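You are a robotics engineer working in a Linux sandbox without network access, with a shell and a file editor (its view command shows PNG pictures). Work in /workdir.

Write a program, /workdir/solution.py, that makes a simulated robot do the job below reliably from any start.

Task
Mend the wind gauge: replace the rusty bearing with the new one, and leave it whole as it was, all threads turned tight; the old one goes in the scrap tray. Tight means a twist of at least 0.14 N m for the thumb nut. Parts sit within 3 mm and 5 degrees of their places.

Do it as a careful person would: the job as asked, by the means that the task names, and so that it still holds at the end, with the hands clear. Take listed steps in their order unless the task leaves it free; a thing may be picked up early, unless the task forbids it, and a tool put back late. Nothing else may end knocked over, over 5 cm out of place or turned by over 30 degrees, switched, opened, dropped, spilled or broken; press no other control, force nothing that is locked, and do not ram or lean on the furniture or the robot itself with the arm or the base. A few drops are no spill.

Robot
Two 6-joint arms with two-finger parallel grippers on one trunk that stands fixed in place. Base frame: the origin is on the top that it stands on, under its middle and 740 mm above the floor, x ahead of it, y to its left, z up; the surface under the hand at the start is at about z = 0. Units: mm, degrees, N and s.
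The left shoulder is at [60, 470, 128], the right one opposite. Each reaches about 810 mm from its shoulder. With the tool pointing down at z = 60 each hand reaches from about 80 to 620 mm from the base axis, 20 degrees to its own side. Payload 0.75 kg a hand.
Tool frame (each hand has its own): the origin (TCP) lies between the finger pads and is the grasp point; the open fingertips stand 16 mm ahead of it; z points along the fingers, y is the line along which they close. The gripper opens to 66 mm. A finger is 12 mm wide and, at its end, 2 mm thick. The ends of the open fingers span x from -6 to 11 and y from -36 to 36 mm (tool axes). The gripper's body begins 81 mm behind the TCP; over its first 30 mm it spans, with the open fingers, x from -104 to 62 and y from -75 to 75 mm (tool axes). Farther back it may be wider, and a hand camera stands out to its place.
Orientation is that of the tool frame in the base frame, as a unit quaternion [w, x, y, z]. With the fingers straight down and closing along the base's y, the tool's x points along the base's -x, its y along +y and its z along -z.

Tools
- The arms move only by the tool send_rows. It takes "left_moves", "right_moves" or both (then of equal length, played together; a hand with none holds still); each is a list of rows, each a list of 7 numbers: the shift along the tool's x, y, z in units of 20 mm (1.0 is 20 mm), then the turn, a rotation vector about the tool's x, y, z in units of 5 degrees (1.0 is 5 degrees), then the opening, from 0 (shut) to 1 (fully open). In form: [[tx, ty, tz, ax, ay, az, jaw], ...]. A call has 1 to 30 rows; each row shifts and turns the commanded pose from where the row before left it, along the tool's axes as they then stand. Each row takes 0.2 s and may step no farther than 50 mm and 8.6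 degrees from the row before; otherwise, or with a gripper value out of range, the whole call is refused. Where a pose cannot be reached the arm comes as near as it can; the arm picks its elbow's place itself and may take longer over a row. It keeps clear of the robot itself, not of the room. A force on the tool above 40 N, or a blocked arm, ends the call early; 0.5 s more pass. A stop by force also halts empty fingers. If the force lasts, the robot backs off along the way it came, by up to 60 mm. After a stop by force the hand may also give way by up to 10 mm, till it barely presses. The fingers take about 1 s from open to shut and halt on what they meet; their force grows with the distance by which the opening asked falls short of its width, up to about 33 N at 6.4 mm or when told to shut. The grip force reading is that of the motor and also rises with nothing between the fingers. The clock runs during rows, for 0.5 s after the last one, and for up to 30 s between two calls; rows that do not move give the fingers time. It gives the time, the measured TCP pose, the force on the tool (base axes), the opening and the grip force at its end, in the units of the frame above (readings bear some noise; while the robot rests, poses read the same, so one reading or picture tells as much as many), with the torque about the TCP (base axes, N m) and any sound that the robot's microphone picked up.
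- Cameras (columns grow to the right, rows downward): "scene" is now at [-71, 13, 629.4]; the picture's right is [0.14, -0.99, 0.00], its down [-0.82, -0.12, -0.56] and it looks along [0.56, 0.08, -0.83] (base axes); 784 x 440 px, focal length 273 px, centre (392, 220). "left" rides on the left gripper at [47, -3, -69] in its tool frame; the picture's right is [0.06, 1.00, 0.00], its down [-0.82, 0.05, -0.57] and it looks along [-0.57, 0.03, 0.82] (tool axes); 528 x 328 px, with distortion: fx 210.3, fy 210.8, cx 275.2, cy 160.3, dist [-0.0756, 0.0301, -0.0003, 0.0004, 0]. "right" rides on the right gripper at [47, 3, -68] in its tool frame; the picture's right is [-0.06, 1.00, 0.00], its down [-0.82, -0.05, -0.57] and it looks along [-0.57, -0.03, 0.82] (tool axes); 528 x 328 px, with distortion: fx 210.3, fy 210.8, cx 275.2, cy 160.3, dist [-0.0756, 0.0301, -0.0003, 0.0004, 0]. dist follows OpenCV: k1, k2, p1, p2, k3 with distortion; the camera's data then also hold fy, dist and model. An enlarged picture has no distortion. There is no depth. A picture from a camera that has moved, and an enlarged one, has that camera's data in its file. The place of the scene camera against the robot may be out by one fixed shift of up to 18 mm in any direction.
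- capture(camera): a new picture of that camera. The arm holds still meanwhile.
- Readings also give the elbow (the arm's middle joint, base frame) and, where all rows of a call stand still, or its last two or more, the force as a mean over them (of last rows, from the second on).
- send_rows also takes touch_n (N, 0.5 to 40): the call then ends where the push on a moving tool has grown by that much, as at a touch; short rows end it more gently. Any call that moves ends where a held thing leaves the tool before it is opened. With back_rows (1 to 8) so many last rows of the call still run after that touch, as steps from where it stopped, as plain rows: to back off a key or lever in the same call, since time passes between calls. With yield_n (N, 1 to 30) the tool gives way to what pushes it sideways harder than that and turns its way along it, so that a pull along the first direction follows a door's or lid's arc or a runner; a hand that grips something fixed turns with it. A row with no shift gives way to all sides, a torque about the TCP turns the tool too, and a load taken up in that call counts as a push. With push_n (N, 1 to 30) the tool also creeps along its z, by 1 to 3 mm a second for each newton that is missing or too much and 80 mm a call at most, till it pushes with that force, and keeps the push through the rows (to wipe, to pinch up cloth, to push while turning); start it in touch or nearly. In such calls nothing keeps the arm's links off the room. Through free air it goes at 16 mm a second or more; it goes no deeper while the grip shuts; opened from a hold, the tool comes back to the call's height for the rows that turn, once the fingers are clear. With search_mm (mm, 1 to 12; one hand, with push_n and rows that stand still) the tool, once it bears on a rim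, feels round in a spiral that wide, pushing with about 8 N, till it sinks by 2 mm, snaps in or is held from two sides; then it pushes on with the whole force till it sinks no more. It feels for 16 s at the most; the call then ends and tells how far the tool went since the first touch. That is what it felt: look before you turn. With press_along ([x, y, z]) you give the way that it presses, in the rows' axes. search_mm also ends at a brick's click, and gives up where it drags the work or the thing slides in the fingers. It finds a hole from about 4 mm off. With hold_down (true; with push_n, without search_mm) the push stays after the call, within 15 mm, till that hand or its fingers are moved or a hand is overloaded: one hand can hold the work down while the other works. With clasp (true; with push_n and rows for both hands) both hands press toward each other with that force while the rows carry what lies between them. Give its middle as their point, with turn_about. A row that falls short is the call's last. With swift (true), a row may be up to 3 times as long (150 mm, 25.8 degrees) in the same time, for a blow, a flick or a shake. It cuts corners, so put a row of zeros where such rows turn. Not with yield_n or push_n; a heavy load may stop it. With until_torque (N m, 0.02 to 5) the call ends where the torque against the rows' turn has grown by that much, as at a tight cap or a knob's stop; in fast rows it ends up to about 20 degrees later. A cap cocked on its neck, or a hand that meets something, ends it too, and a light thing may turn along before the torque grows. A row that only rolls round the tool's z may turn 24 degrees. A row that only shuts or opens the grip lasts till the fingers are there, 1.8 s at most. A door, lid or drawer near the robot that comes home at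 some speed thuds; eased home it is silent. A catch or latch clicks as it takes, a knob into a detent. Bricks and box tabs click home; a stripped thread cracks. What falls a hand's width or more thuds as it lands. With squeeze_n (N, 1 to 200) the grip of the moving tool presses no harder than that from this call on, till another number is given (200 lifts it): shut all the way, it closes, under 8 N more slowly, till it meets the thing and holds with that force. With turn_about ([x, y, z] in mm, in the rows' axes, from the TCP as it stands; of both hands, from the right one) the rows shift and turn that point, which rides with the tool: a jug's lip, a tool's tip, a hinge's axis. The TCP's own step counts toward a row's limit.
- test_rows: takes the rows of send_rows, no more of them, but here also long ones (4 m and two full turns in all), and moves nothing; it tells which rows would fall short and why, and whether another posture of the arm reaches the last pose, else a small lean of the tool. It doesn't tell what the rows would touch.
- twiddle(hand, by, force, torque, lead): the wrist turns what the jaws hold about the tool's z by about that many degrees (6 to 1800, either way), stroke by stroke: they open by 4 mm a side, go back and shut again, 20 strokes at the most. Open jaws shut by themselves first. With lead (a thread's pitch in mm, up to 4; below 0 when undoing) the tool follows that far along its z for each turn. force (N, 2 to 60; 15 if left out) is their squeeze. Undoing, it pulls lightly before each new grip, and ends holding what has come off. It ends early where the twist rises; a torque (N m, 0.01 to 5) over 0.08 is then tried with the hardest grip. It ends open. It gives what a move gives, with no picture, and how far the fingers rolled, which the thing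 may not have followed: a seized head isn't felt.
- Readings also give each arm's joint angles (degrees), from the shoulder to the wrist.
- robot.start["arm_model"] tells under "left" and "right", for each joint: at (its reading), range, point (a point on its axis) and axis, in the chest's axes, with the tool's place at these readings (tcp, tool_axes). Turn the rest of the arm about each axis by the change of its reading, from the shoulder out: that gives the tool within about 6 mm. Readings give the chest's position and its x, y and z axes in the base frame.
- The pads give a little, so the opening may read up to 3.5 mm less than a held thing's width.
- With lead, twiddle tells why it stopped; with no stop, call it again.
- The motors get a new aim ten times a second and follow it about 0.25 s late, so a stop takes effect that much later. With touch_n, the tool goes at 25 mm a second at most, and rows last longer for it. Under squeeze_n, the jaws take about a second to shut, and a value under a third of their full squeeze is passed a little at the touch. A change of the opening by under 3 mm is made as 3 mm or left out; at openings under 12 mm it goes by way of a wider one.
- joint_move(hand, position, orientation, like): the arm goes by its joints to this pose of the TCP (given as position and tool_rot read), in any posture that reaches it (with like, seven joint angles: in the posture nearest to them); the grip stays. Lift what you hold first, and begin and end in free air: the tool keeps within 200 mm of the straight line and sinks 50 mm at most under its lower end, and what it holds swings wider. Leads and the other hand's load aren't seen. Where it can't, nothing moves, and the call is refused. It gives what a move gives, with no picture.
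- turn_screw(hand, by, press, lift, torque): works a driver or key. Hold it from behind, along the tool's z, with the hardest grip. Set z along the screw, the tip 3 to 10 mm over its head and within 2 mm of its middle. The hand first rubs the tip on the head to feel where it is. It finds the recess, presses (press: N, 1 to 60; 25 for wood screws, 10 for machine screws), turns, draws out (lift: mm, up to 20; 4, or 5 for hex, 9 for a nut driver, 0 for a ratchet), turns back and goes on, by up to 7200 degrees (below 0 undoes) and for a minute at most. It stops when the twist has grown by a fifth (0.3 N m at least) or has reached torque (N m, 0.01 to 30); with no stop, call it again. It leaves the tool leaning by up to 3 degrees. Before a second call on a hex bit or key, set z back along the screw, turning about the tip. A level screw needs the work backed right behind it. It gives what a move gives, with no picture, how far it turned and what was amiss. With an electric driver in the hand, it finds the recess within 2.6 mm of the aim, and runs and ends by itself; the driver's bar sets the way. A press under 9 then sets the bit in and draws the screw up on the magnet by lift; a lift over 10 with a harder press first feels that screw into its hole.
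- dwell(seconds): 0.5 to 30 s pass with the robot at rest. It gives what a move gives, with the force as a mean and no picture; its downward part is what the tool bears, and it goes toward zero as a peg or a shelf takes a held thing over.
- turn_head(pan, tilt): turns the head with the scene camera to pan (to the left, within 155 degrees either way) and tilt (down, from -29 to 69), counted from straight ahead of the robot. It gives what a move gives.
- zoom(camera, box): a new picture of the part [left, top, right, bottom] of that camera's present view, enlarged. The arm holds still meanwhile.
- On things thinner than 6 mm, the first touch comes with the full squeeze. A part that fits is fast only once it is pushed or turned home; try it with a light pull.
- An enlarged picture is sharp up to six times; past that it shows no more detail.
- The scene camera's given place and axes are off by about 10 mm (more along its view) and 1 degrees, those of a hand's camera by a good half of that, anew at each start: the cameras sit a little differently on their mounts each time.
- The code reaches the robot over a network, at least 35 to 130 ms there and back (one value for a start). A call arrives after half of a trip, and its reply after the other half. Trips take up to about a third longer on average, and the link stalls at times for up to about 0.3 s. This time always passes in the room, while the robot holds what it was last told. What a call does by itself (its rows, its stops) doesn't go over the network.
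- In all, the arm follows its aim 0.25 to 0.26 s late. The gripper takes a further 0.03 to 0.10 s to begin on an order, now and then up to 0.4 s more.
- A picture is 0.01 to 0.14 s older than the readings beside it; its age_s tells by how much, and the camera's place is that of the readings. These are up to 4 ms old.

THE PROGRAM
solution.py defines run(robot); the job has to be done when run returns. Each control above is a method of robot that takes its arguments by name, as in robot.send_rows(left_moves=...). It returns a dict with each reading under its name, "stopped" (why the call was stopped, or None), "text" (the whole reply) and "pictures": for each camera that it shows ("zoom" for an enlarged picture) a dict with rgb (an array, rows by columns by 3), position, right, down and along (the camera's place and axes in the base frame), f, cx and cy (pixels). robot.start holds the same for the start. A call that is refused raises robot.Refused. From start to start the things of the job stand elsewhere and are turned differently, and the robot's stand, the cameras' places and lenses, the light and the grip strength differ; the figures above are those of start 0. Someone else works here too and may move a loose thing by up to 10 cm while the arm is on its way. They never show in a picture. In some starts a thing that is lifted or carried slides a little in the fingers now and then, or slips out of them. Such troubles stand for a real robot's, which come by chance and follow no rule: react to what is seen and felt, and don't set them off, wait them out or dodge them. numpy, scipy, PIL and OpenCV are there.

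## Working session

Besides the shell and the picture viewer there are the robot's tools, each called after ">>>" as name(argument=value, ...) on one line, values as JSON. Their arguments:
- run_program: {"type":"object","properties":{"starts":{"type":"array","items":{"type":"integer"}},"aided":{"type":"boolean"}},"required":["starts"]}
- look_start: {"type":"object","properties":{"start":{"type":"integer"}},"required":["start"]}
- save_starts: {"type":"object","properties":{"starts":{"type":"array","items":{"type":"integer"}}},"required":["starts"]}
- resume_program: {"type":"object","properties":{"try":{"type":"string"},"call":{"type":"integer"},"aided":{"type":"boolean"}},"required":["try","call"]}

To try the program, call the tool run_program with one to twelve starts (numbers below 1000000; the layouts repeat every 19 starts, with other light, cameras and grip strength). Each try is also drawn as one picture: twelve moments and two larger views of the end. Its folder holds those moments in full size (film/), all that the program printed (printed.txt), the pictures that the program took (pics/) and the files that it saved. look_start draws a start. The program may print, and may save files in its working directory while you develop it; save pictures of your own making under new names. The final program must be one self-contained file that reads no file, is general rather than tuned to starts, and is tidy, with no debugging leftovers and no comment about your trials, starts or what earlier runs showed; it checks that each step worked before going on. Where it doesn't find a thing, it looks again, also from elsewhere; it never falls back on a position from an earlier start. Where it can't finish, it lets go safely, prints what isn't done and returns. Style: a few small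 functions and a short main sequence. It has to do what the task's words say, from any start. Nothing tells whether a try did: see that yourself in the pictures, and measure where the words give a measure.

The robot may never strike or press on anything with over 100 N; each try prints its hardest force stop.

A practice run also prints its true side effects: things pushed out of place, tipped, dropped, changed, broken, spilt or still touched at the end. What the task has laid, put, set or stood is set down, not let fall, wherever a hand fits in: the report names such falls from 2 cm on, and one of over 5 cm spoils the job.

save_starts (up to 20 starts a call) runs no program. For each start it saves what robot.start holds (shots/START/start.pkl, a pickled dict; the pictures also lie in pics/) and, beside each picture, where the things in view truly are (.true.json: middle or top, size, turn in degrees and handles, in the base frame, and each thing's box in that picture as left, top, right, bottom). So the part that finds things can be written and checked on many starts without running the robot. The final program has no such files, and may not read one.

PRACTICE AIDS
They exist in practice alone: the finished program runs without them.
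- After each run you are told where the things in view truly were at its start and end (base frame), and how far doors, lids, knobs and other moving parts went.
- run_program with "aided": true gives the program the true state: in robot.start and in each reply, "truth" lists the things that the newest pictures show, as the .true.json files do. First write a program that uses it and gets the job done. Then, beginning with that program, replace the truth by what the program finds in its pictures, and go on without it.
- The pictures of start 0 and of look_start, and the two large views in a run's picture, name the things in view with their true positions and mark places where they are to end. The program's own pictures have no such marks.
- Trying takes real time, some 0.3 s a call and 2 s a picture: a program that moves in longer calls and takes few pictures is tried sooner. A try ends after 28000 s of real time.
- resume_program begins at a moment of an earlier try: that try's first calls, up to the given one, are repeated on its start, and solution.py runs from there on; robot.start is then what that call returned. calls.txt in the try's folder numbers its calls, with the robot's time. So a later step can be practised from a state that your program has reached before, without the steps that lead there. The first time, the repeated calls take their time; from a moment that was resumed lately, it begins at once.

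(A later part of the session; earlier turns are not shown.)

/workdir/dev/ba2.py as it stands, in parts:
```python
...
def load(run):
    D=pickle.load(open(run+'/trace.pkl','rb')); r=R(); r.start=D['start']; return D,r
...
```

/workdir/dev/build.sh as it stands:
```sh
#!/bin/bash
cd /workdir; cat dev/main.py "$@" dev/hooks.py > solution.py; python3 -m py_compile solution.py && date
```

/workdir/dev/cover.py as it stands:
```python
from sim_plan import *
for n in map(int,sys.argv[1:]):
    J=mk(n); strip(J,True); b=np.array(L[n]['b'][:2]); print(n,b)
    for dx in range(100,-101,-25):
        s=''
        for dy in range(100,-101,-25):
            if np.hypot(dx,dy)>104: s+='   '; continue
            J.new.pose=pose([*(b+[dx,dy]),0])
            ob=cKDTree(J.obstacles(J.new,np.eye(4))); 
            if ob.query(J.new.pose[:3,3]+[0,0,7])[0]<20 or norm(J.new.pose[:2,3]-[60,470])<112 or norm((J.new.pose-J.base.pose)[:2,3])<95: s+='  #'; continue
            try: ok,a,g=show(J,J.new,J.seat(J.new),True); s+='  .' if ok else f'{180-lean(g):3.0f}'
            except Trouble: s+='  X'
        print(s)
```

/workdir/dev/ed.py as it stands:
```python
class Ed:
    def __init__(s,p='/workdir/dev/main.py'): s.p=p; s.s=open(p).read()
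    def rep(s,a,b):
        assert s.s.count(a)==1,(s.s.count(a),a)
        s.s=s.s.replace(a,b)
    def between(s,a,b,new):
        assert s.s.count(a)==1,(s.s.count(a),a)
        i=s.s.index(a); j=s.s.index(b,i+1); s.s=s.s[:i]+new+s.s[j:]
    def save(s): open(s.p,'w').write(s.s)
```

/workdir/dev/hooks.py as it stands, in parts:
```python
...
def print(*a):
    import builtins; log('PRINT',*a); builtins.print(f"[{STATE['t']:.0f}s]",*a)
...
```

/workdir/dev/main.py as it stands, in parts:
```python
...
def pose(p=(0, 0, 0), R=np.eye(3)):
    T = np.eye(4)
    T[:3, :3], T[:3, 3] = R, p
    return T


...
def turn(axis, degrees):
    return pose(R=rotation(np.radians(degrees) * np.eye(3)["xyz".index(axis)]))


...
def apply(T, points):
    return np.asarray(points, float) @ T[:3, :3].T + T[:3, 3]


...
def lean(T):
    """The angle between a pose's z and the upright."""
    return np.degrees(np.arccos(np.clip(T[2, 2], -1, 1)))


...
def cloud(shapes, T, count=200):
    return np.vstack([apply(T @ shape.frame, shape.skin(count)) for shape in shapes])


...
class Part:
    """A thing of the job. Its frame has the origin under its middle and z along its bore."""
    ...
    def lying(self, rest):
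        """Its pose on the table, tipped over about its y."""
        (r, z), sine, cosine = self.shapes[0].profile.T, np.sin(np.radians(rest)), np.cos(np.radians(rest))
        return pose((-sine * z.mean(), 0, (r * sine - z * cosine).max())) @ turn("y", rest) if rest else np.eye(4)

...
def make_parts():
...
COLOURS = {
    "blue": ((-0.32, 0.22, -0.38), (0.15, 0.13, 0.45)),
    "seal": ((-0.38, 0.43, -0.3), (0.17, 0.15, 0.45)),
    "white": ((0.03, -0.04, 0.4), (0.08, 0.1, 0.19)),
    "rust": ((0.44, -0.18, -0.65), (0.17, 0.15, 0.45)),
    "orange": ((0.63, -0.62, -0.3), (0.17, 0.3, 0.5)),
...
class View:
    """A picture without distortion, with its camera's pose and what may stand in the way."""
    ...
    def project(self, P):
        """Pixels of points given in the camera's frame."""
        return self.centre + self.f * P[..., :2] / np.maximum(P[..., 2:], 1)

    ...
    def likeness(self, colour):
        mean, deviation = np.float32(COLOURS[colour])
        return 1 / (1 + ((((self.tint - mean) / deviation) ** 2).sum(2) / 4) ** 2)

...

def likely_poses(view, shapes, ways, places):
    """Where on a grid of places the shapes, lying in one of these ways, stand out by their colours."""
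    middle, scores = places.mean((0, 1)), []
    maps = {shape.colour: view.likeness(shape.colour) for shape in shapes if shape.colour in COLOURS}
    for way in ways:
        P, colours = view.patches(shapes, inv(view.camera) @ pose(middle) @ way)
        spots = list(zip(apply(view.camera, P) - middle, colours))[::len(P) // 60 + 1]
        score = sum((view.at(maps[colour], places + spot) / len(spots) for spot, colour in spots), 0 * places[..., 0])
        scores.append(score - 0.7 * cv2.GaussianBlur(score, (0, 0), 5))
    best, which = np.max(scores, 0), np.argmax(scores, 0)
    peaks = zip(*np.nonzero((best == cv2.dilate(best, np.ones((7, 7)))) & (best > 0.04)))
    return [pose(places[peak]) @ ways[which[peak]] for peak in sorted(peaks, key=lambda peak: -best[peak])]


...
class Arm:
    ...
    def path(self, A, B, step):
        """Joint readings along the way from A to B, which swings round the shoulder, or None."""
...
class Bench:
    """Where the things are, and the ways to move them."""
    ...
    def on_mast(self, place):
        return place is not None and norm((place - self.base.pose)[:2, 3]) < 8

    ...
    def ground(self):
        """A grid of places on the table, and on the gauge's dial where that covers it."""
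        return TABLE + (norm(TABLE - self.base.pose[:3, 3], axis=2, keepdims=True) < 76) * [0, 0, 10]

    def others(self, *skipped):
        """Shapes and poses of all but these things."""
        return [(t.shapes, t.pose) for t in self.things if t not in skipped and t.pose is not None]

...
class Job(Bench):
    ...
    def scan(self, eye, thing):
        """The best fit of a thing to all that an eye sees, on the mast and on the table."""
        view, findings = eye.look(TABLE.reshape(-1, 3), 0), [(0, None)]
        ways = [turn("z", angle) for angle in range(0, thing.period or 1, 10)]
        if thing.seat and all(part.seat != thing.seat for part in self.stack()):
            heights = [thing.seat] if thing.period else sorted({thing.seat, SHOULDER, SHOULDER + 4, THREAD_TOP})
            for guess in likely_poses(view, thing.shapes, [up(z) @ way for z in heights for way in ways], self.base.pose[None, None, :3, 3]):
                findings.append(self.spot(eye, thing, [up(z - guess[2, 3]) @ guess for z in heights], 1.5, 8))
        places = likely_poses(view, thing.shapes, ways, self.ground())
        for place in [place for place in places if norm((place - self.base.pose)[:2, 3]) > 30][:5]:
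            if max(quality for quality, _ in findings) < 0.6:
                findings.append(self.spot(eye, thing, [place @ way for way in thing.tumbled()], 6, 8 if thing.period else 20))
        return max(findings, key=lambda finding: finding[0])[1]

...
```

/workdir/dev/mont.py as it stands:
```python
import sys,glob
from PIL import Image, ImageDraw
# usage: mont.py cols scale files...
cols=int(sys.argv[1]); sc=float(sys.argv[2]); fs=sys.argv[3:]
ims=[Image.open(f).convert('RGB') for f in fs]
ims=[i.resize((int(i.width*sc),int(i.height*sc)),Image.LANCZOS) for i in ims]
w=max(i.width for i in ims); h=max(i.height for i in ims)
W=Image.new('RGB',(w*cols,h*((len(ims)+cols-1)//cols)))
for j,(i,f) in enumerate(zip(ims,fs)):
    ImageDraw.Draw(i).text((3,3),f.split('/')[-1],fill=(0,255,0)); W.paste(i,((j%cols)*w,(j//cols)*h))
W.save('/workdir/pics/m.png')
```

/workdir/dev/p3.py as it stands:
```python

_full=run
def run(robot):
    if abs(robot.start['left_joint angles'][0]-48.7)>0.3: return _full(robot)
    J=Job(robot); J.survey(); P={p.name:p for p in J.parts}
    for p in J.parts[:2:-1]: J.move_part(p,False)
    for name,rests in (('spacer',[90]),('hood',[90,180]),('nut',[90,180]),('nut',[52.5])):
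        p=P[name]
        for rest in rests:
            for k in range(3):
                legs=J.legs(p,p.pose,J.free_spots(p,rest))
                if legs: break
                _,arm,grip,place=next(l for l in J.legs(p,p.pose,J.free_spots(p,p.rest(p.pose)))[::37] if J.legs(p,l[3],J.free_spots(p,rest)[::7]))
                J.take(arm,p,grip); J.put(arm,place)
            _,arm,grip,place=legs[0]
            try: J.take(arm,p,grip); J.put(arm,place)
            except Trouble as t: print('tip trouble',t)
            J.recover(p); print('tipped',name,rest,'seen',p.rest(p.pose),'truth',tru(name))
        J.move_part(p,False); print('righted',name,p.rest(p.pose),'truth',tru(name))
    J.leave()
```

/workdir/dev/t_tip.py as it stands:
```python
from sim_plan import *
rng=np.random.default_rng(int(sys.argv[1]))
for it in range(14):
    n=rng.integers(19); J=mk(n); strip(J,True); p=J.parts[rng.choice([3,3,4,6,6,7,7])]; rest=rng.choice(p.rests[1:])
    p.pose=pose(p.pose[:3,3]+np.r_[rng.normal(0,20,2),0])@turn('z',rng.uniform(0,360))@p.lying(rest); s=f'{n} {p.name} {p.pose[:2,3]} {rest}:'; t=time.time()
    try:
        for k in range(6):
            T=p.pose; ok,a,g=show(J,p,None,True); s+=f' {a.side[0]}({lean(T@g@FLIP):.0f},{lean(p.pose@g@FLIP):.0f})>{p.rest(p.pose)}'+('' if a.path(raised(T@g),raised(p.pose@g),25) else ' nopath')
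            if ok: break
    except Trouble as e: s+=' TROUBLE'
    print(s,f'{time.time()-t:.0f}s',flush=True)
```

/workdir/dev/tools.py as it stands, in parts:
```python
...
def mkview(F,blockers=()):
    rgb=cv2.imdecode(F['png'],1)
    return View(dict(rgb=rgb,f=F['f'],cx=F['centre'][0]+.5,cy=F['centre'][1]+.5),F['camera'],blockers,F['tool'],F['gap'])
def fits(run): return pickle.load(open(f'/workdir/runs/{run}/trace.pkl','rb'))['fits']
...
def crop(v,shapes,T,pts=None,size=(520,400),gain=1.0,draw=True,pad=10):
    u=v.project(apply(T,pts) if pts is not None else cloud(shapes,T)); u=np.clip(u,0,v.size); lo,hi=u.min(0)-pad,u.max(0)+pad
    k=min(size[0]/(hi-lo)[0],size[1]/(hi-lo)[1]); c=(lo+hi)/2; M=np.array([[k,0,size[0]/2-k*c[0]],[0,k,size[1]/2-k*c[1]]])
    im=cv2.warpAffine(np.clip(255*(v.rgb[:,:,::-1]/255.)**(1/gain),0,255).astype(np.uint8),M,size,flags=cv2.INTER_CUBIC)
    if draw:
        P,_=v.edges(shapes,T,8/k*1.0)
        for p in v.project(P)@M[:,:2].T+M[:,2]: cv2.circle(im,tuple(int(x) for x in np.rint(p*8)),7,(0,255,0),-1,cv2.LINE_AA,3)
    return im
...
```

```bash
cd /workdir; L=runs/019_start23/log.txt; n=$(grep -n "tipped spacer" $L | cut -d: -f1); sed -n "$((n-40)),$((n+32))p" $L | cut -c1-140
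```

```text
[515s c304]   fit280 white q=0.27 c=0.90 d=[ 0.24  2.37 -3.86 -1.99  0.    0.  ] |z|=0.8
[515s c304]   fit281 white q=0.27 c=0.98 d=[-0.42 -2.16  9.26  3.8  -0.   -0.  ] |z|=1.6
[515s c304]   fit282 white q=0.43 c=0.83 d=[ -0.3   -5.06   7.41 -10.64  -0.     0.  ] |z|=1.6
[515s c304]   fit283 white q=0.27 c=0.95 d=[ -0.93 -17.25   1.67   0.72  -0.     0.  ] |z|=2.9
[515s c304]   fit284 white q=0.27 c=0.91 d=[ 0.21 -3.12  3.91 -1.1  -0.    0.  ] |z|=0.8
[515s c304]   fit285 white q=0.26 c=0.97 d=[-0.72  7.76 -8.04 18.44  0.   -0.  ] |z|=2.1
[515s c304]   fit286 white q=0.43 c=0.98 d=[  0.08  -0.62  -6.86 -10.84   0.     0.  ] |z|=1.3
[515s c305]   fit287 white q=0.16 c=0.99 d=[ 1.99  2.09  0.17  0.   -0.    0.  ] |z|=0.5
[515s c305]   fit288 white q=0.13 c=0.97 d=[-0.01  2.91 -3.5  -9.83 -0.   -0.  ] |z|=0.9
[515s c305]   fit289 white q=0.20 c=0.94 d=[-0.55 14.83 -5.37 -2.05  0.    0.  ] |z|=2.6
[515s c305]   fit290 white q=0.17 c=1.00 d=[-0.13  6.1   1.93 -7.61 -0.   -0.  ] |z|=1.1
[515s c305]   fit291 white q=0.18 c=1.00 d=[ 0.28 10.96  9.14 -7.56 -0.   -0.  ] |z|=2.4
[515s c305]   fit292 white q=0.15 c=0.92 d=[-0.14  0.48  3.11  1.5  -0.    0.  ] |z|=0.5
[515s c305]   fit293 white q=0.20 c=0.95 d=[ -0.65 -15.28   4.52  -0.29  -0.     0.  ] |z|=2.7
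[515s c305]   fit294 white q=0.18 c=0.98 d=[ -0.01  -3.32  -2.28 -14.07   0.     0.  ] |z|=1.0
[515s c305]   fit295 white q=0.18 c=1.00 d=[ -0.05 -12.86  -7.43  14.74   0.     0.  ] |z|=2.6
[515s c306]   fit296 white q=0.14 c=0.97 d=[-2.73  3.54  0.08  0.   -0.    0.  ] |z|=0.7
[515s c306]   fit297 white q=0.22 c=0.96 d=[-0.66 14.34  2.71 -3.56 -0.   -0.  ] |z|=2.5
[515s c306]   fit298 white q=0.16 c=0.98 d=[ -0.35   4.71   4.64 -17.3    0.     0.  ] |z|=1.4
[515s c306]   fit299 white q=0.19 c=0.97 d=[-0.35 -5.    7.27  6.5  -0.   -0.  ] |z|=1.5
[515s c306]   fit300 white q=0.24 c=0.93 d=[ -0.28  -2.63  10.27 -19.45  -0.     0.  ] |z|=2.0
[515s c306]   fit301 white q=0.26 c=1.00 d=[ -0.83 -14.98  -5.83  15.59   0.     0.  ] |z|=2.8
[515s c306]   fit302 white q=0.16 c=0.99 d=[-0.68 -6.07 -9.1   8.89 -0.    0.  ] |z|=1.9
[515s c306]   fit303 white q=0.16 c=0.98 d=[ -0.35  -2.   -10.32   1.24   0.    -0.  ] |z|=1.8
[515s c306]   fit304 white q=0.23 c=0.93 d=[  0.3   -7.11  -8.04 -18.08  -0.     0.  ] |z|=2.0
[515s c307]   fit305 white q=0.18 c=0.92 d=[ 1.56  4.03  0.55  0.   -0.    0.  ] |z|=0.8
[515s c307]   fit306 white q=0.29 c=0.92 d=[ -1.09   4.82   7.06 -19.89   0.     0.  ] |z|=1.8
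[515s c307]   fit307 white q=0.34 c=0.92 d=[-1.   -0.39  7.84 -1.5   0.    0.  ] |z|=1.4
[515s c307]   fit308 white q=0.36 c=0.95 d=[-1.72 -1.03 14.36 -2.84 -0.   -0.  ] |z|=2.6
[515s c307]   fit309 white q=0.30 c=0.91 d=[ -1.65 -10.38   5.85  13.57  -0.    -0.  ] |z|=2.3
[515s c307]   fit310 white q=0.30 c=0.89 d=[ -2.05 -13.76  -6.57  -7.17  -0.     0.  ] |z|=2.8
[515s c307]   fit311 white q=0.35 c=0.94 d=[ -1.74  -0.32 -15.06  -1.52  -0.     0.  ] |z|=2.7
[515s c307]   fit312 white q=0.31 c=0.93 d=[ -1.26  -0.18 -11.17  -2.86   0.    -0.  ] |z|=2.0
[515s c307]   fit313 white q=0.34 c=0.91 d=[-2.15 16.26 -4.77 11.09  0.    0.  ] |z|=3.1
[515s c307] > locate tray
[515s c309]   fit314 red q=0.58 c=0.79 d=[  5.51   5.72  -2.32  -0.    -0.   -10.01] |z|=2.2
[515s c310]   fit315 red q=0.06 c=0.43 d=[ 8.24  4.64 -0.47 -0.    0.    8.88] |z|=1.9
[515s c311]   fit316 red q=0.09 c=0.42 d=[ 7.46 -1.09 -0.4  -0.   -0.   -1.51] |z|=1.3
[515s c312]   fit317 red q=0.07 c=0.39 d=[ 6.71 -3.07  0.32 -0.    0.   -0.34] |z|=1.2
[515s c313]   fit318 red q=0.16 c=0.10 d=[ 7.21 10.   -0.84 -0.   -0.    5.7 ] |z|=2.2
[515s c313] PRINT tipped spacer 90 seen 90 truth ([474.0, -179.0, 10.0], 91.0, 90)
[515s c313] ==== spacer aside
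[545s c317] plan left tilt 100 [327.66  63.5   21.3 ] -> [382.78 164.24  11.  ] shunned 0 rest 90->90 cpu 0.9
[545s c317] > reach_for left spacer
[550s c318]   move l [-57.  479.5 230.   22.6 -10.    0. ] miss [-1.57  1.61 -4.71] 0.4deg F [-10.3  17.6  -8.2] o46.4 
[552s c319]   move l [-57.  479.5  81.7  22.6 -10.    0. ] miss [-1.63  3.32 -6.13] 0.7deg F [ 1.8 -2.1  2.9] o46.4 
[552s c320]   fit319 white q=0.10 c=0.78 d=[-0.05 14.77  9.62 -3.91  0.    0.  ] |z|=3.0
[552s c320] PRINT Starting over: the spacer isn't where it was.
[552s c320] > recover spacer
[552s c320] > free_hand left
[555s c321]   move l [-56.9 475.8 230.   22.6 -10.6   0.4] miss [ 0.29  0.47 -1.99] 0.7deg F [-3.5  8.  -4. ] o46.4 
[564s c323] > free_hand right
[564s c323] > locate spacer
[564s c325]   fit320 white q=0.23 c=0.23 d=[ 1.48 -4.11  0.16 -0.   -0.   -0.  ] |z|=2.9
[564s c325]   fit321 white q=0.17 c=0.17 d=[-0.77 -3.26 -1.43 -0.    0.   -0.  ] |z|=2.4
[564s c325]   fit322 white q=0.10 c=0.23 d=[-1.9  -0.21 -1.69  0.    0.    0.  ] |z|=1.7
[564s c325]   fit323 white q=0.14 c=0.18 d=[-0.43  1.32 -0.06  0.   -0.    0.  ] |z|=0.9
[564s c326]   fit324 white q=0.17 c=0.95 d=[ 1.41 -6.3  -0.04 -0.   -0.    0.  ] |z|=1.1
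[564s c326]   fit325 white q=0.18 c=0.95 d=[ 0.51 -5.79 -8.47  7.14 -0.   -0.  ] |z|=1.8
[564s c326]   fit326 white q=0.20 c=0.99 d=[-0.55 -5.02  4.95 -9.49 -0.    0.  ] |z|=1.3
[564s c326]   fit327 white q=0.19 c=0.98 d=[-0.1   2.18  3.83 29.17  0.   -0.  ] |z|=1.6
[564s c326]   fit328 white q=0.20 c=0.95 d=[-0.26 -2.48 -2.81 11.42 -0.    0.  ] |z|=0.9
[564s c326]   fit329 white q=0.13 c=0.95 d=[ 0.68  4.93  8.48 -7.01  0.    0.  ] |z|=1.7
[564s c326]   fit330 white q=0.17 c=0.97 d=[-0.16  0.45 -3.43 -8.73  0.    0.  ] |z|=0.7
[564s c326]   fit331 white q=0.31 c=0.92 d=[ -0.25   5.74   0.12 -11.84   0.     0.  ] |z|=1.1
[564s c326]   fit332 white q=0.20 c=0.96 d=[ -0.1   -0.43   2.16 -10.48  -0.    -0.  ] |z|=0.6
[564s c327]   fit333 white q=0.05 c=0.47 d=[-9.39 13.92  1.32 -0.   -0.    0.  ] |z|=2.9
[564s c327]   fit334 white q=0.14 c=0.42 d=[ -0.91   9.62 -14.42   0.41  -0.    -0.  ] |z|=2.9
[564s c327]   fit335 white q=0.03 c=0.46 d=[ -0.94  12.99   7.25 -30.31  -0.     0.  ] |z|=2.9
[564s c327]   fit336 white q=0.03 c=0.47 d=[ -1.49   8.43  18.39 -14.04   0.    -0.  ] |z|=3.5
[564s c327]   fit337 white q=0.11 c=0.39 d=[-0.78 -5.14  6.28  0.08 -0.    0.  ] |z|=1.4
[564s c327]   fit338 white q=0.14 c=0.43 d=[-0.89 -9.37 13.65  0.53  0.   -0.  ] |z|=2.8
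[564s c327]   fit339 white q=0.04 c=0.46 d=[-0.66 -6.4  -1.63 30.84  0.   -0.  ] |z|=1.9
```

```bash
cd /workdir; ls runs/019_start23/pics | head -3; ls runs/019_start23/pics | wc -l; grep -n -E "^ *(30[0-9]|29[89])\b" runs/019_start23/calls.txt | cut -c1-150; ls runs/019_start23/pics | grep -E "^(29[89]|30[0-9])" | head -30
```

```text
000_left.json
000_left.png
000_right.json
902
298:298 506.5 s send_rows
299:299 509.6 s send_rows
300:300 515.4 s send_rows
301:301 515.5 s zoom
302:302 515.5 s zoom
303:303 516.8 s zoom
304:304 519.5 s zoom
305:305 522.3 s zoom
306:306 524.8 s zoom
307:307 527.5 s zoom
308:308 529.8 s zoom
309:309 530.7 s zoom
300_zoom.json
300_zoom.png
306_zoom.json
306_zoom.png
307_zoom.json
307_zoom.png
308_zoom.json
308_zoom.png
309_zoom.json
309_zoom.png
```

```bash
cd /workdir; ls runs/019_start23/pics | grep png | sed -n 1,451p | tr '\n' ' ' | cut -c1-200; python3 - <<'EOF'
import json,glob
for f in sorted(glob.glob('/workdir/runs/019_start23/pics/*_zoom.json')):
    d=json.load(open(f)); 
    if d['position'][2]>600 and d['f']<420: print(f[-13:],round(d['f']),end='; ')
EOF
```

```text
000_left.png 000_right.png 000_scene.png 002_scene.png 008_zoom.png 009_zoom.png 010_zoom.png 011_zoom.png 012_zoom.png 013_zoom.png 015_zoom.png 019_zoom.png 020_zoom.png 024_zoom.png 027_zoom.png 02
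008_zoom.json 368; 010_zoom.json 328; 011_zoom.json 365; 013_zoom.json 365; 033_zoom.json 364; 054_zoom.json 364; 306_zoom.json 364; 351_zoom.json 364; 368_zoom.json 364; 413_zoom.json 364; 430_zoom.json 364; 482_zoom.json 364; 490_zoom.json 364; 523_zoom.json 364; 538_zoom.json 364; 588_zoom.json 364; 652_zoom.json 364; 654_zoom.json 364; 694_zoom.json 364; 701_zoom.json 364; 707_zoom.json 364; 713_zoom.json 364; 728_zoom.json 364; 734_zoom.json 364; 750_zoom.json 364; 757_zoom.json 364; 763_zoom.json 364; 769_zoom.json 364; 775_zoom.json 364; 782_zoom.json 364; 796_zoom.json 364; 802_zoom.json 364; 809_zoom.json 364; 815_zoom.json 364; 830_zoom.json 364; 837_zoom.json 364; 852_zoom.json 364; 858_zoom.json 364; 875_zoom.json 364; 881_zoom.json 364; 887_zoom.json 364; 893_zoom.json 364; 
```

```bash
cd /workdir; R=runs/019_start23; python3 dev/mont.py 2 1 $R/pics/351_zoom.png $R/pics/368_zoom.png $R/pics/654_zoom.png $R/fit314.jpg && echo ok; python3 - <<'EOF'
import sys; sys.path.insert(0,'/workdir/dev')
from tools import *
F=fits('019_start23')
for f in F:
    if f['name']=='white' and f['tool'] is None and 270<f['k']<320 and abs(f['T'][2,2])>0 and lean(f['camera']@f['T'])<1: print(f['k'],(f['camera']@f['T'])[:3,3],round(f['q'],2))
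EOF
```

```text
ok
```

View /workdir/pics/m.png

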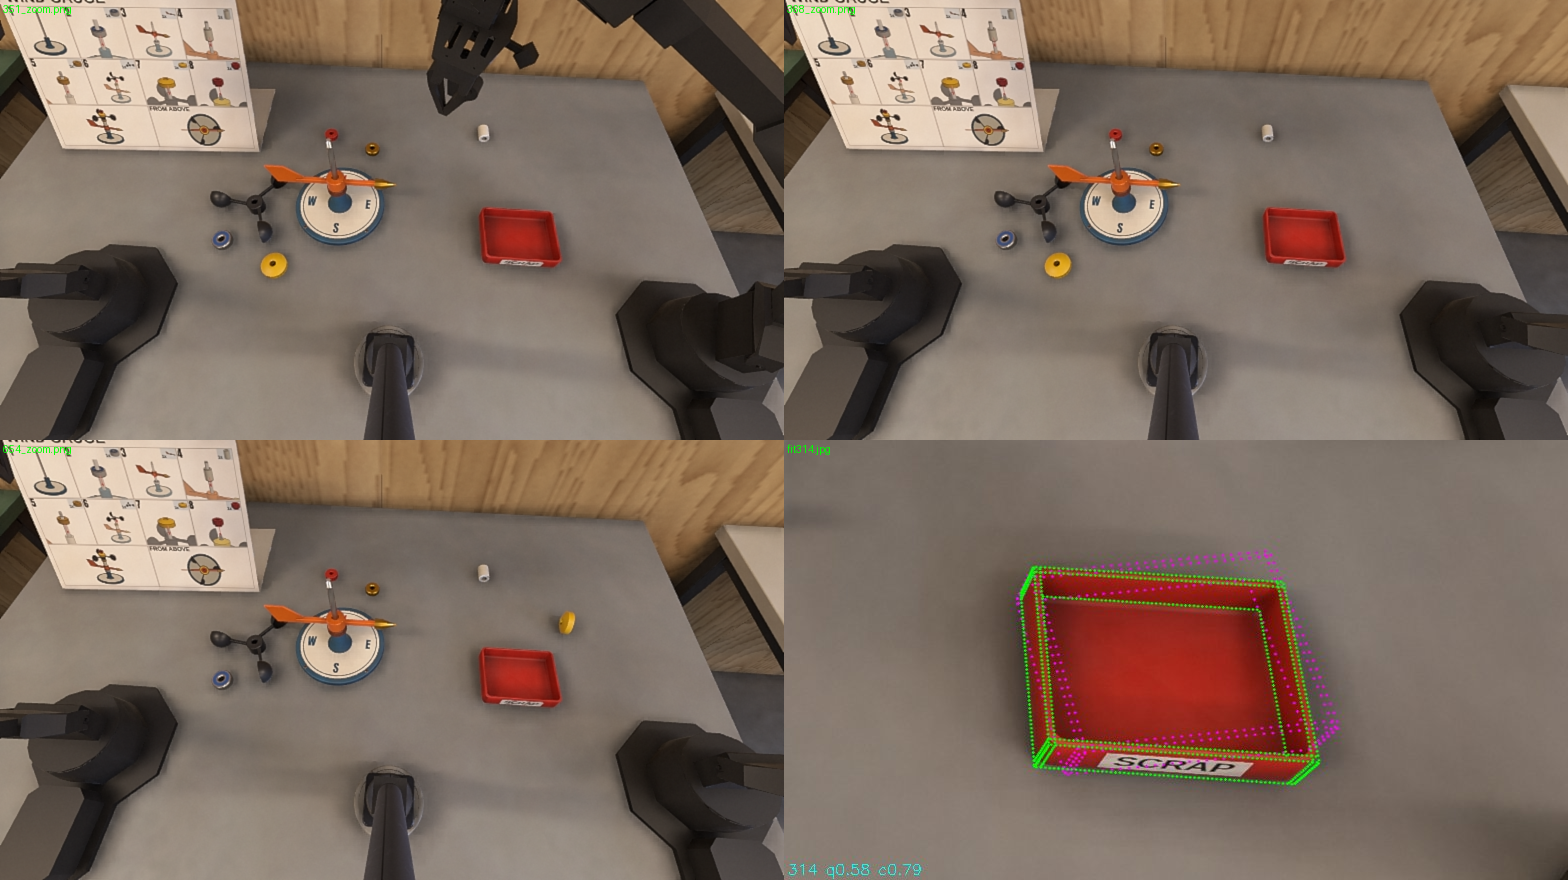

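```bash
cd /workdir; python3 - <<'EOF'
import sys; sys.path.insert(0,'dev')
from ed import Ed
e=Ed()
e.rep('''def likely_poses(view, shapes, ways, places):
    """Where on a grid of places the shapes, lying in one of these ways, stand out by their colours."""
    middle, scores = places.mean((0, 1)), []
    maps = {shape.colour: view.likeness(shape.colour) for shape in shapes if shape.colour in COLOURS}
''','''def likely_poses(view, shapes, ways, places, known=()):
    """Where on a grid of places the shapes, in one of these ways, stand out by their colours from the known bodies."""
    middle, scores, weight = places.mean((0, 1)), [], np.ones(view.size[::-1], np.float32)
    for points in known:
        pixels = np.clip(view.project(apply(inv(view.camera), points)), -5000, 5000)
        cv2.fillConvexPoly(weight, cv2.convexHull(pixels.astype(np.int32)), 0.25)
    weight = cv2.erode(weight, np.ones((5, 5)))
    maps = {shape.colour: weight * view.likeness(shape.colour) for shape in shapes if shape.colour in COLOURS}
''')
e.rep('''        places = likely_poses(view, thing.shapes, ways, self.ground())
''','''        known = [self.leaflet] + [cloud([shape], T) for shapes, T in self.others(thing) for shape in shapes]
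        places = likely_poses(view, thing.shapes, ways, self.ground(), known)
''')
e.save()
EOF
cat > dev/t_scan.py <<'EOF'
from tools import *
import json,glob
from PIL import Image
def load(run,state):
    d=pickle.load(open(f'/workdir/runs/{run}/{state}','rb'))
    B=Bench([]); B.leaflet=d['leaflet']
    for t in B.things: t.pose,t.heading=d['things'][t.name]
    return B,d['head']['camera']
def pic(run,n,cam):
    j=json.load(open(f'/workdir/runs/{run}/pics/{n:03d}_zoom.json')); j['rgb']=np.array(Image.open(f'/workdir/runs/{run}/pics/{n:03d}_zoom.png').convert('RGB')); return View(j,cam)
if __name__=='__main__':
  run='019_start23'; B,cam=load(run,'state313.pkl'); P={p.name:p for p in B.things}
  P['spacer'].pose=pose((474,-179,0))@P['spacer'].lying(90)
  for n in (368,654):
    v=pic(run,n,cam)
    if n==654: P['hood'].pose=pose((349,-326,0))@P['hood'].lying(90)
    for t in B.things[1:]:
        if B.on_mast(t.pose): continue
        known=[B.leaflet]+[cloud([s],T) for sh,T in B.others(t) for s in sh]
        g=likely_poses(v,t.shapes,[turn('z',a) for a in range(0,t.period or 1,10)],B.ground(),known)
        print(n,t.name,t.pose[:2,3],[tuple(int(x) for x in T[:2,3]) for T in g[:5]],len(g))
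EOF
cd dev; python3 t_scan.py
```

```text
368 tray [ 221.41 -223.57] [(228, -228), (210, -312), (240, -312), (180, -288), (138, -330)] 7
368 new bearing [179.97 313.84] [(180, 312), (186, 150), (264, 102), (228, 30), (282, 36)] 22
368 spacer [ 458. -179.] [(-24, 558), (468, -174), (-30, 354), (-30, -360), (-30, 96)] 97
368 bush [411.51  57.79] [(414, 60), (300, 210), (240, -132), (126, 558), (0, 408)] 90
368 rotor [259.13 269.27] [(258, 270), (6, -420), (-18, 18), (84, 438), (66, 414)] 110
368 hood [142.17 209.08] [(144, 210), (570, 558), (318, 42), (402, 54)] 4
368 nut [441.83 149.85] [(438, 150), (186, -174), (264, -174), (192, -264), (264, -264)] 6
654 tray [ 221.41 -223.57] [(228, -228), (210, -312), (240, -312), (228, -108), (180, -288)] 8
654 new bearing [179.97 313.84] [(180, 312), (186, 150), (264, 102), (228, 30), (282, 36)] 24
654 spacer [ 458. -179.] [(-24, 558), (468, -174), (-30, 354), (-30, -360), (-30, 96)] 94
654 bush [411.51  57.79] [(414, 60), (330, -324), (300, 210), (240, -132), (126, 558)] 88
654 rotor [259.13 269.27] [(258, 270), (6, -420), (84, 438), (-18, 18), (66, 414)] 117
654 hood [ 340.8 -326. ] [(354, -336), (570, 558), (318, 42), (402, 54)] 4
654 nut [441.83 149.85] [(438, 150), (186, -174), (192, -264), (264, -174), (264, -264)] 6
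```

```bash
cd /workdir; python3 - <<'EOF'
import sys; sys.path.insert(0,'dev')
from ed import Ed
e=Ed()
e.rep("known = [self.leaflet] + [cloud","known = [self.leaflet, *self.fixtures] + [cloud")
e.rep("if max(quality for quality, _ in findings) < 0.6:","if max(quality for quality, _ in findings) < 0.55:")
e.save()
EOF
cat > dev/qstat.py <<'EOF'
from tools import *
import collections
D=collections.defaultdict(list)
for r in sys.argv[1:]:
    for f in fits(r.split('/')[-1]):
        kind='head' if f['tool'] is None and f['gap']==0 else 'held' if f['S'].shape[1]==6 else 'learn' if f['S'].shape[1]==15 else 'hand'
        D[(kind,f['name'][:22])].append((f['q'],f['c']))
for k in sorted(D):
    a=np.array(D[k]); print(f'{k[0]:6s}{k[1]:24s}{len(a):4d} q',np.percentile(a[:,0],[0,10,50,90]),'c',np.percentile(a[:,1],[0,10,50]))
EOF
cd dev; python3 qstat.py ../runs/016* ../runs/018* ../runs/019_start19
```

```text
hand  black                     48 q [0.67 0.73 0.78 0.82] c [0.68 0.71 0.79]
hand  brass                     31 q [0.78 0.79 0.83 0.9 ] c [0.51 0.65 0.75]
hand  orange+brass              39 q [0.73 0.77 0.83 0.89] c [0.69 0.74 0.8 ]
hand  red                       36 q [0.55 0.56 0.61 0.66] c [0.67 0.7  0.74]
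hand  rust                      14 q [0.72 0.75 0.8  0.88] c [0.43 0.5  0.57]
hand  steel+seal                41 q [0.01 0.61 0.73 0.82] c [0.03 0.16 0.42]
hand  white                     29 q [0.85 0.87 0.89 0.93] c [0.33 0.41 0.6 ]
hand  yellow                    32 q [0.85 0.87 0.89 0.94] c [0.72 0.75 0.82]
head  black                     15 q [0.14 0.15 0.8  0.86] c [0.19 0.2  0.74]
head  blue+white+steel+rust+     7 q [0.75 0.76 0.77 0.78] c [0.76 0.77 0.82]
head  brass                      3 q [0.17 0.2  0.35 0.68] c [0.2  0.33 0.84]
head  orange+brass              10 q [0.25 0.6  0.67 0.77] c [0.14 0.67 0.77]
head  red                       33 q [0.53 0.54 0.57 0.61] c [0.76 0.76 0.77]
head  steel+seal                38 q [0.09 0.17 0.69 0.71] c [0.03 0.2  0.79]
head  yellow                     1 q [0.92 0.92 0.92 0.92] c [0.85 0.85 0.85]
held  black                    112 q [0.18 0.6  0.66 0.71] c [0.59 0.72 0.79]
held  brass                     29 q [0.85 0.86 0.88 0.92] c [0.51 0.6  0.69]
held  orange+brass              29 q [0.71 0.73 0.76 0.82] c [0.64 0.72 0.88]
held  red                       85 q [0.24 0.58 0.63 0.67] c [0.54 0.72 0.75]
held  rust                      23 q [0.7  0.7  0.78 0.87] c [0.35 0.41 0.44]
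held  steel+seal                17 q [0.76 0.78 0.82 0.87] c [0.29 0.36 0.61]
held  white                     29 q [0.78 0.82 0.86 0.9 ] c [0.34 0.37 0.5 ]
held  yellow                    34 q [0.79 0.85 0.89 0.92] c [0.66 0.72 0.81]
learn None                      14 q [0.92 0.94 0.97 0.99] c [1. 1. 1.]
learn blue+white+steel          25 q [0.63 0.71 0.79 0.87] c [0.46 0.75 0.82]
learn blue+white+steel+orang    87 q [0.36 0.64 0.77 0.83] c [0.16 0.61 0.71]
learn blue+white+steel+rust      7 q [0.74 0.77 0.85 0.88] c [0.62 0.65 0.72]
learn blue+white+steel+rust+    99 q [0.69 0.74 0.8  0.85] c [0.61 0.66 0.74]
```

```bash
cd /workdir/dev; cat > t5.py <<'EOF'
from tools import *
P={p.name:p for p in make_parts()}; ims=[]
F=[f for f in fits('019_start19') if f['name']=='red' and f['tool'] is not None and norm(f['pose'][:3,3])<150]
for f in F[:1]+F[2:3]+F[-6:-4]:
    v=mkview(f); print(f['k'],f['q'])
    ims.append(np.vstack([crop(v,P['nut'].shapes,f['pose'],size=(420,380),gain=1.5,draw=d) for d in (False,True)]))
cv2.imwrite('/workdir/pics/m.png',np.hstack(ims))
EOF
python3 t5.py
```

```text
26 0.5555217
28 0.6229385
132 0.5828848
133 0.58098066
```

View /workdir/pics/m.png

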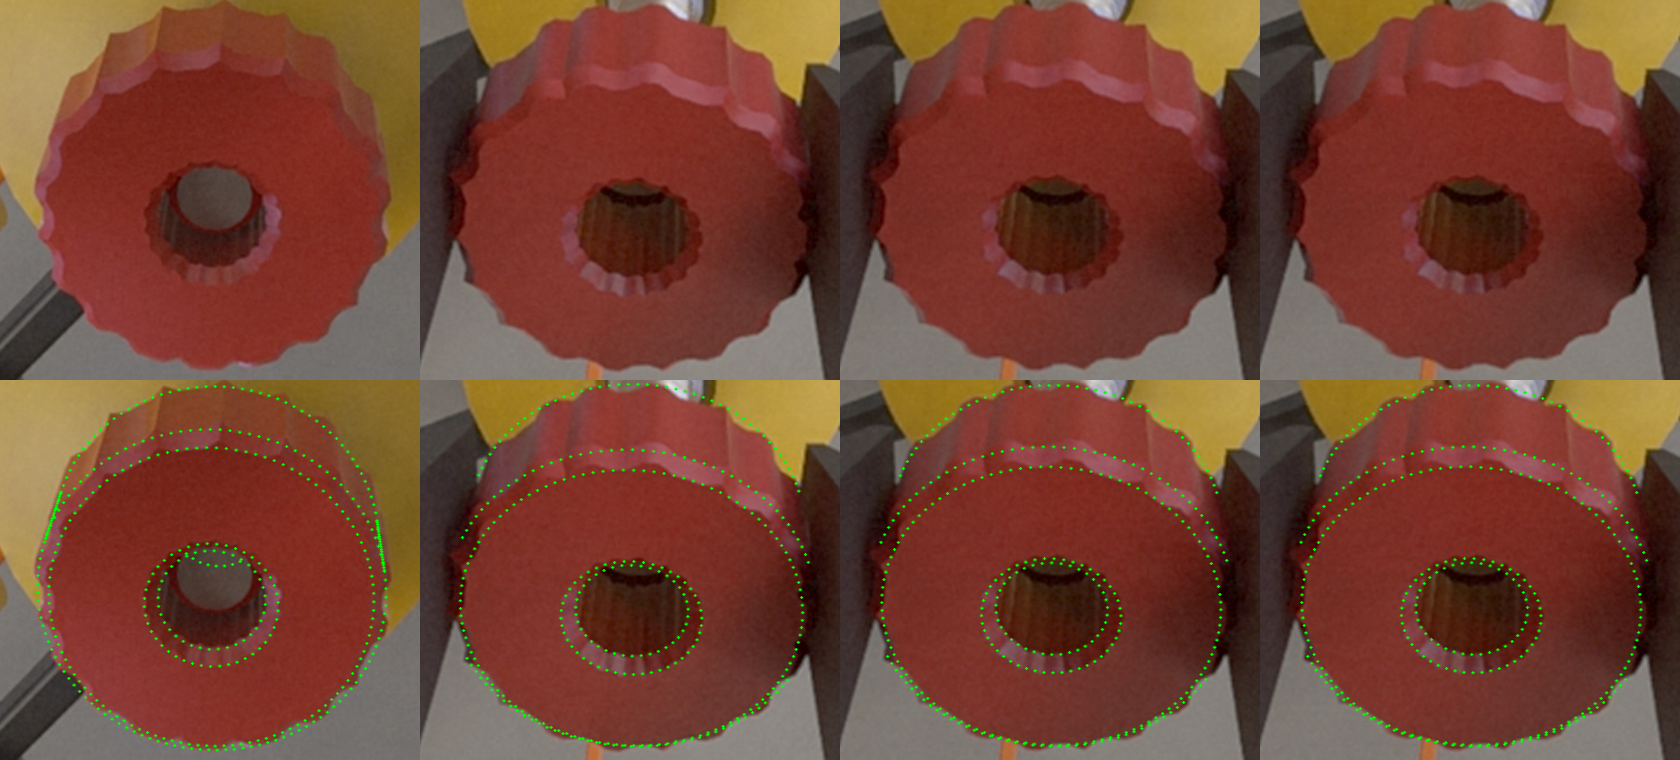

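```bash
cd /workdir
dev/build.sh dev/p3.py
```

```text
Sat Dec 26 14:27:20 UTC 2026
```

>>> run_program(starts=[23,28], aided=true)

```text
start 23: the program ran to its end; ended at 1485 s after 868 calls; force stops 0; side effects: none; picture: runs/020_start23/film.png
truly, at the start (base frame, mm): new bearing middle [185.0, 314.0, 7.0], turned -170.0 degrees; wind vane middle [276.0, 116.0, 97.0], turned -90.0 degrees; long spacer middle [276.0, 110.0, 114.0], turned -90.0 degrees; brass bush middle [276.0, 110.0, 136.0], turned -90.0 degrees; cup rotor middle [274.0, 95.0, 162.0], turned -90.0 degrees; rain hood middle [276.0, 110.0, 174.0], turned -90.0 degrees; thumb nut middle [276.0, 110.0, 192.0], turned -90.0 degrees; rusty bearing middle [276.0, 110.0, 67.0], turned -90.0 degrees; scrap tray top [226.0, -220.0, 4.0], turned -90.0 degrees; scrap tray middle [226.0, -220.0, 15.0], turned -90.0 degrees; leaflet middle [478.0, 513.0, 133.0], turned -87.0 degrees
truly, at the end (base frame, mm): new bearing middle [185.0, 314.0, 7.0], turned -170.0 degrees; wind vane middle [276.0, 116.0, 97.0], turned -90.0 degrees; long spacer middle [357.0, -328.0, 16.0], turned 12.0 degrees; brass bush middle [416.0, 59.0, 6.0], turned -118.0 degrees; cup rotor middle [272.0, 260.0, 20.0], turned -39.0 degrees; rain hood middle [446.0, -328.0, 8.0], turned -29.0 degrees; thumb nut middle [445.0, 151.0, 9.0], turned 21.0 degrees; rusty bearing middle [276.0, 110.0, 67.0], turned -90.0 degrees; scrap tray top [226.0, -220.0, 4.0], turned -90.0 degrees; scrap tray middle [226.0, -220.0, 15.0], turned -90.0 degrees; leaflet middle [478.0, 513.0, 133.0], turned -87.0 degrees
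[489s] tipped spacer 90 seen 90 truth ([382.0, -329.0, 10.0], -10.0, 90)
[647s] righted spacer 0 truth ([357.0, -328.0, 16.0], 12.0, 180)
[781s] tipped hood 90 seen 90 truth ([394.0, -236.0, 20.0], 12.0, 90)
[839s] tipped hood 180 seen 180 truth ([386.0, -179.0, 38.0], 28.0, 180)
[1096s] Starting over: the hood isn't where it was.
[1485s] line 1443, in run
    try: _run(Spy(robot))
         ~~~~^^^^^^^^^^^^
  File "solution.py", line 1346, in run
    J.move_part(p,False); print('righted',name,p.rest(p.pose),'truth',tru(name))
    ~~~~~~~~~~~^^^^^^^^^
  File "solution.py", line 1429, in _mp2
    save_state(J); log('====',part.name,'home' if home else 'aside'); _mp(J,part,home)
                                                                      ~~~^^^^^^^^^^^^^
  File "solution.py", line 1303, in move_part
    raise Trouble(f"the {part.name} can't be moved to its place")
<run_path>.Trouble: the hood can't be moved to its place

start 28: the program ran to its end; ended at 890 s after 585 calls; force stops 0; side effects: none; picture: runs/020_start28/film.png
truly, at the start (base frame, mm): new bearing middle [142.0, 289.0, 7.0], turned 145.0 degrees; wind vane middle [326.0, -34.0, 97.0], turned -90.0 degrees; long spacer middle [326.0, -40.0, 114.0], turned -90.0 degrees; brass bush middle [326.0, -40.0, 136.0], turned -90.0 degrees; cup rotor middle [324.0, -55.0, 162.0], turned -90.0 degrees; rain hood middle [326.0, -40.0, 174.0], turned -90.0 degrees; thumb nut middle [326.0, -40.0, 192.0], turned -90.0 degrees; rusty bearing middle [326.0, -40.0, 67.0], turned -90.0 degrees; scrap tray top [276.0, -370.0, 4.0], turned -90.0 degrees; leaflet middle [510.0, 403.0, 133.0], turned -81.0 degrees; scrap tray middle [276.0, -370.0, 15.0], turned -90.0 degrees
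truly, at the end (base frame, mm): new bearing middle [326.0, -40.0, 67.0], turned -171.0 degrees; wind vane middle [326.0, -34.0, 97.0], turned -90.0 degrees; long spacer middle [327.0, -40.0, 114.0], turned -43.0 degrees; brass bush middle [326.0, -39.0, 136.0], turned -101.0 degrees; cup rotor middle [324.0, -55.0, 162.0], turned -89.0 degrees; rain hood middle [326.0, -40.0, 174.0], turned -172.0 degrees; thumb nut middle [326.0, -40.0, 192.0], turned 75.0 degrees; rusty bearing middle [279.0, -369.0, 11.0], turned -141.0 degrees; scrap tray top [276.0, -370.0, 4.0], turned -90.0 degrees; scrap tray middle [276.0, -370.0, 15.0], turned -90.0 degrees; leaflet middle [510.0, 403.0, 133.0], turned -81.0 degrees
[634s] Starting over: the hood isn't where it was.
[878s] The wind gauge is mended.
```

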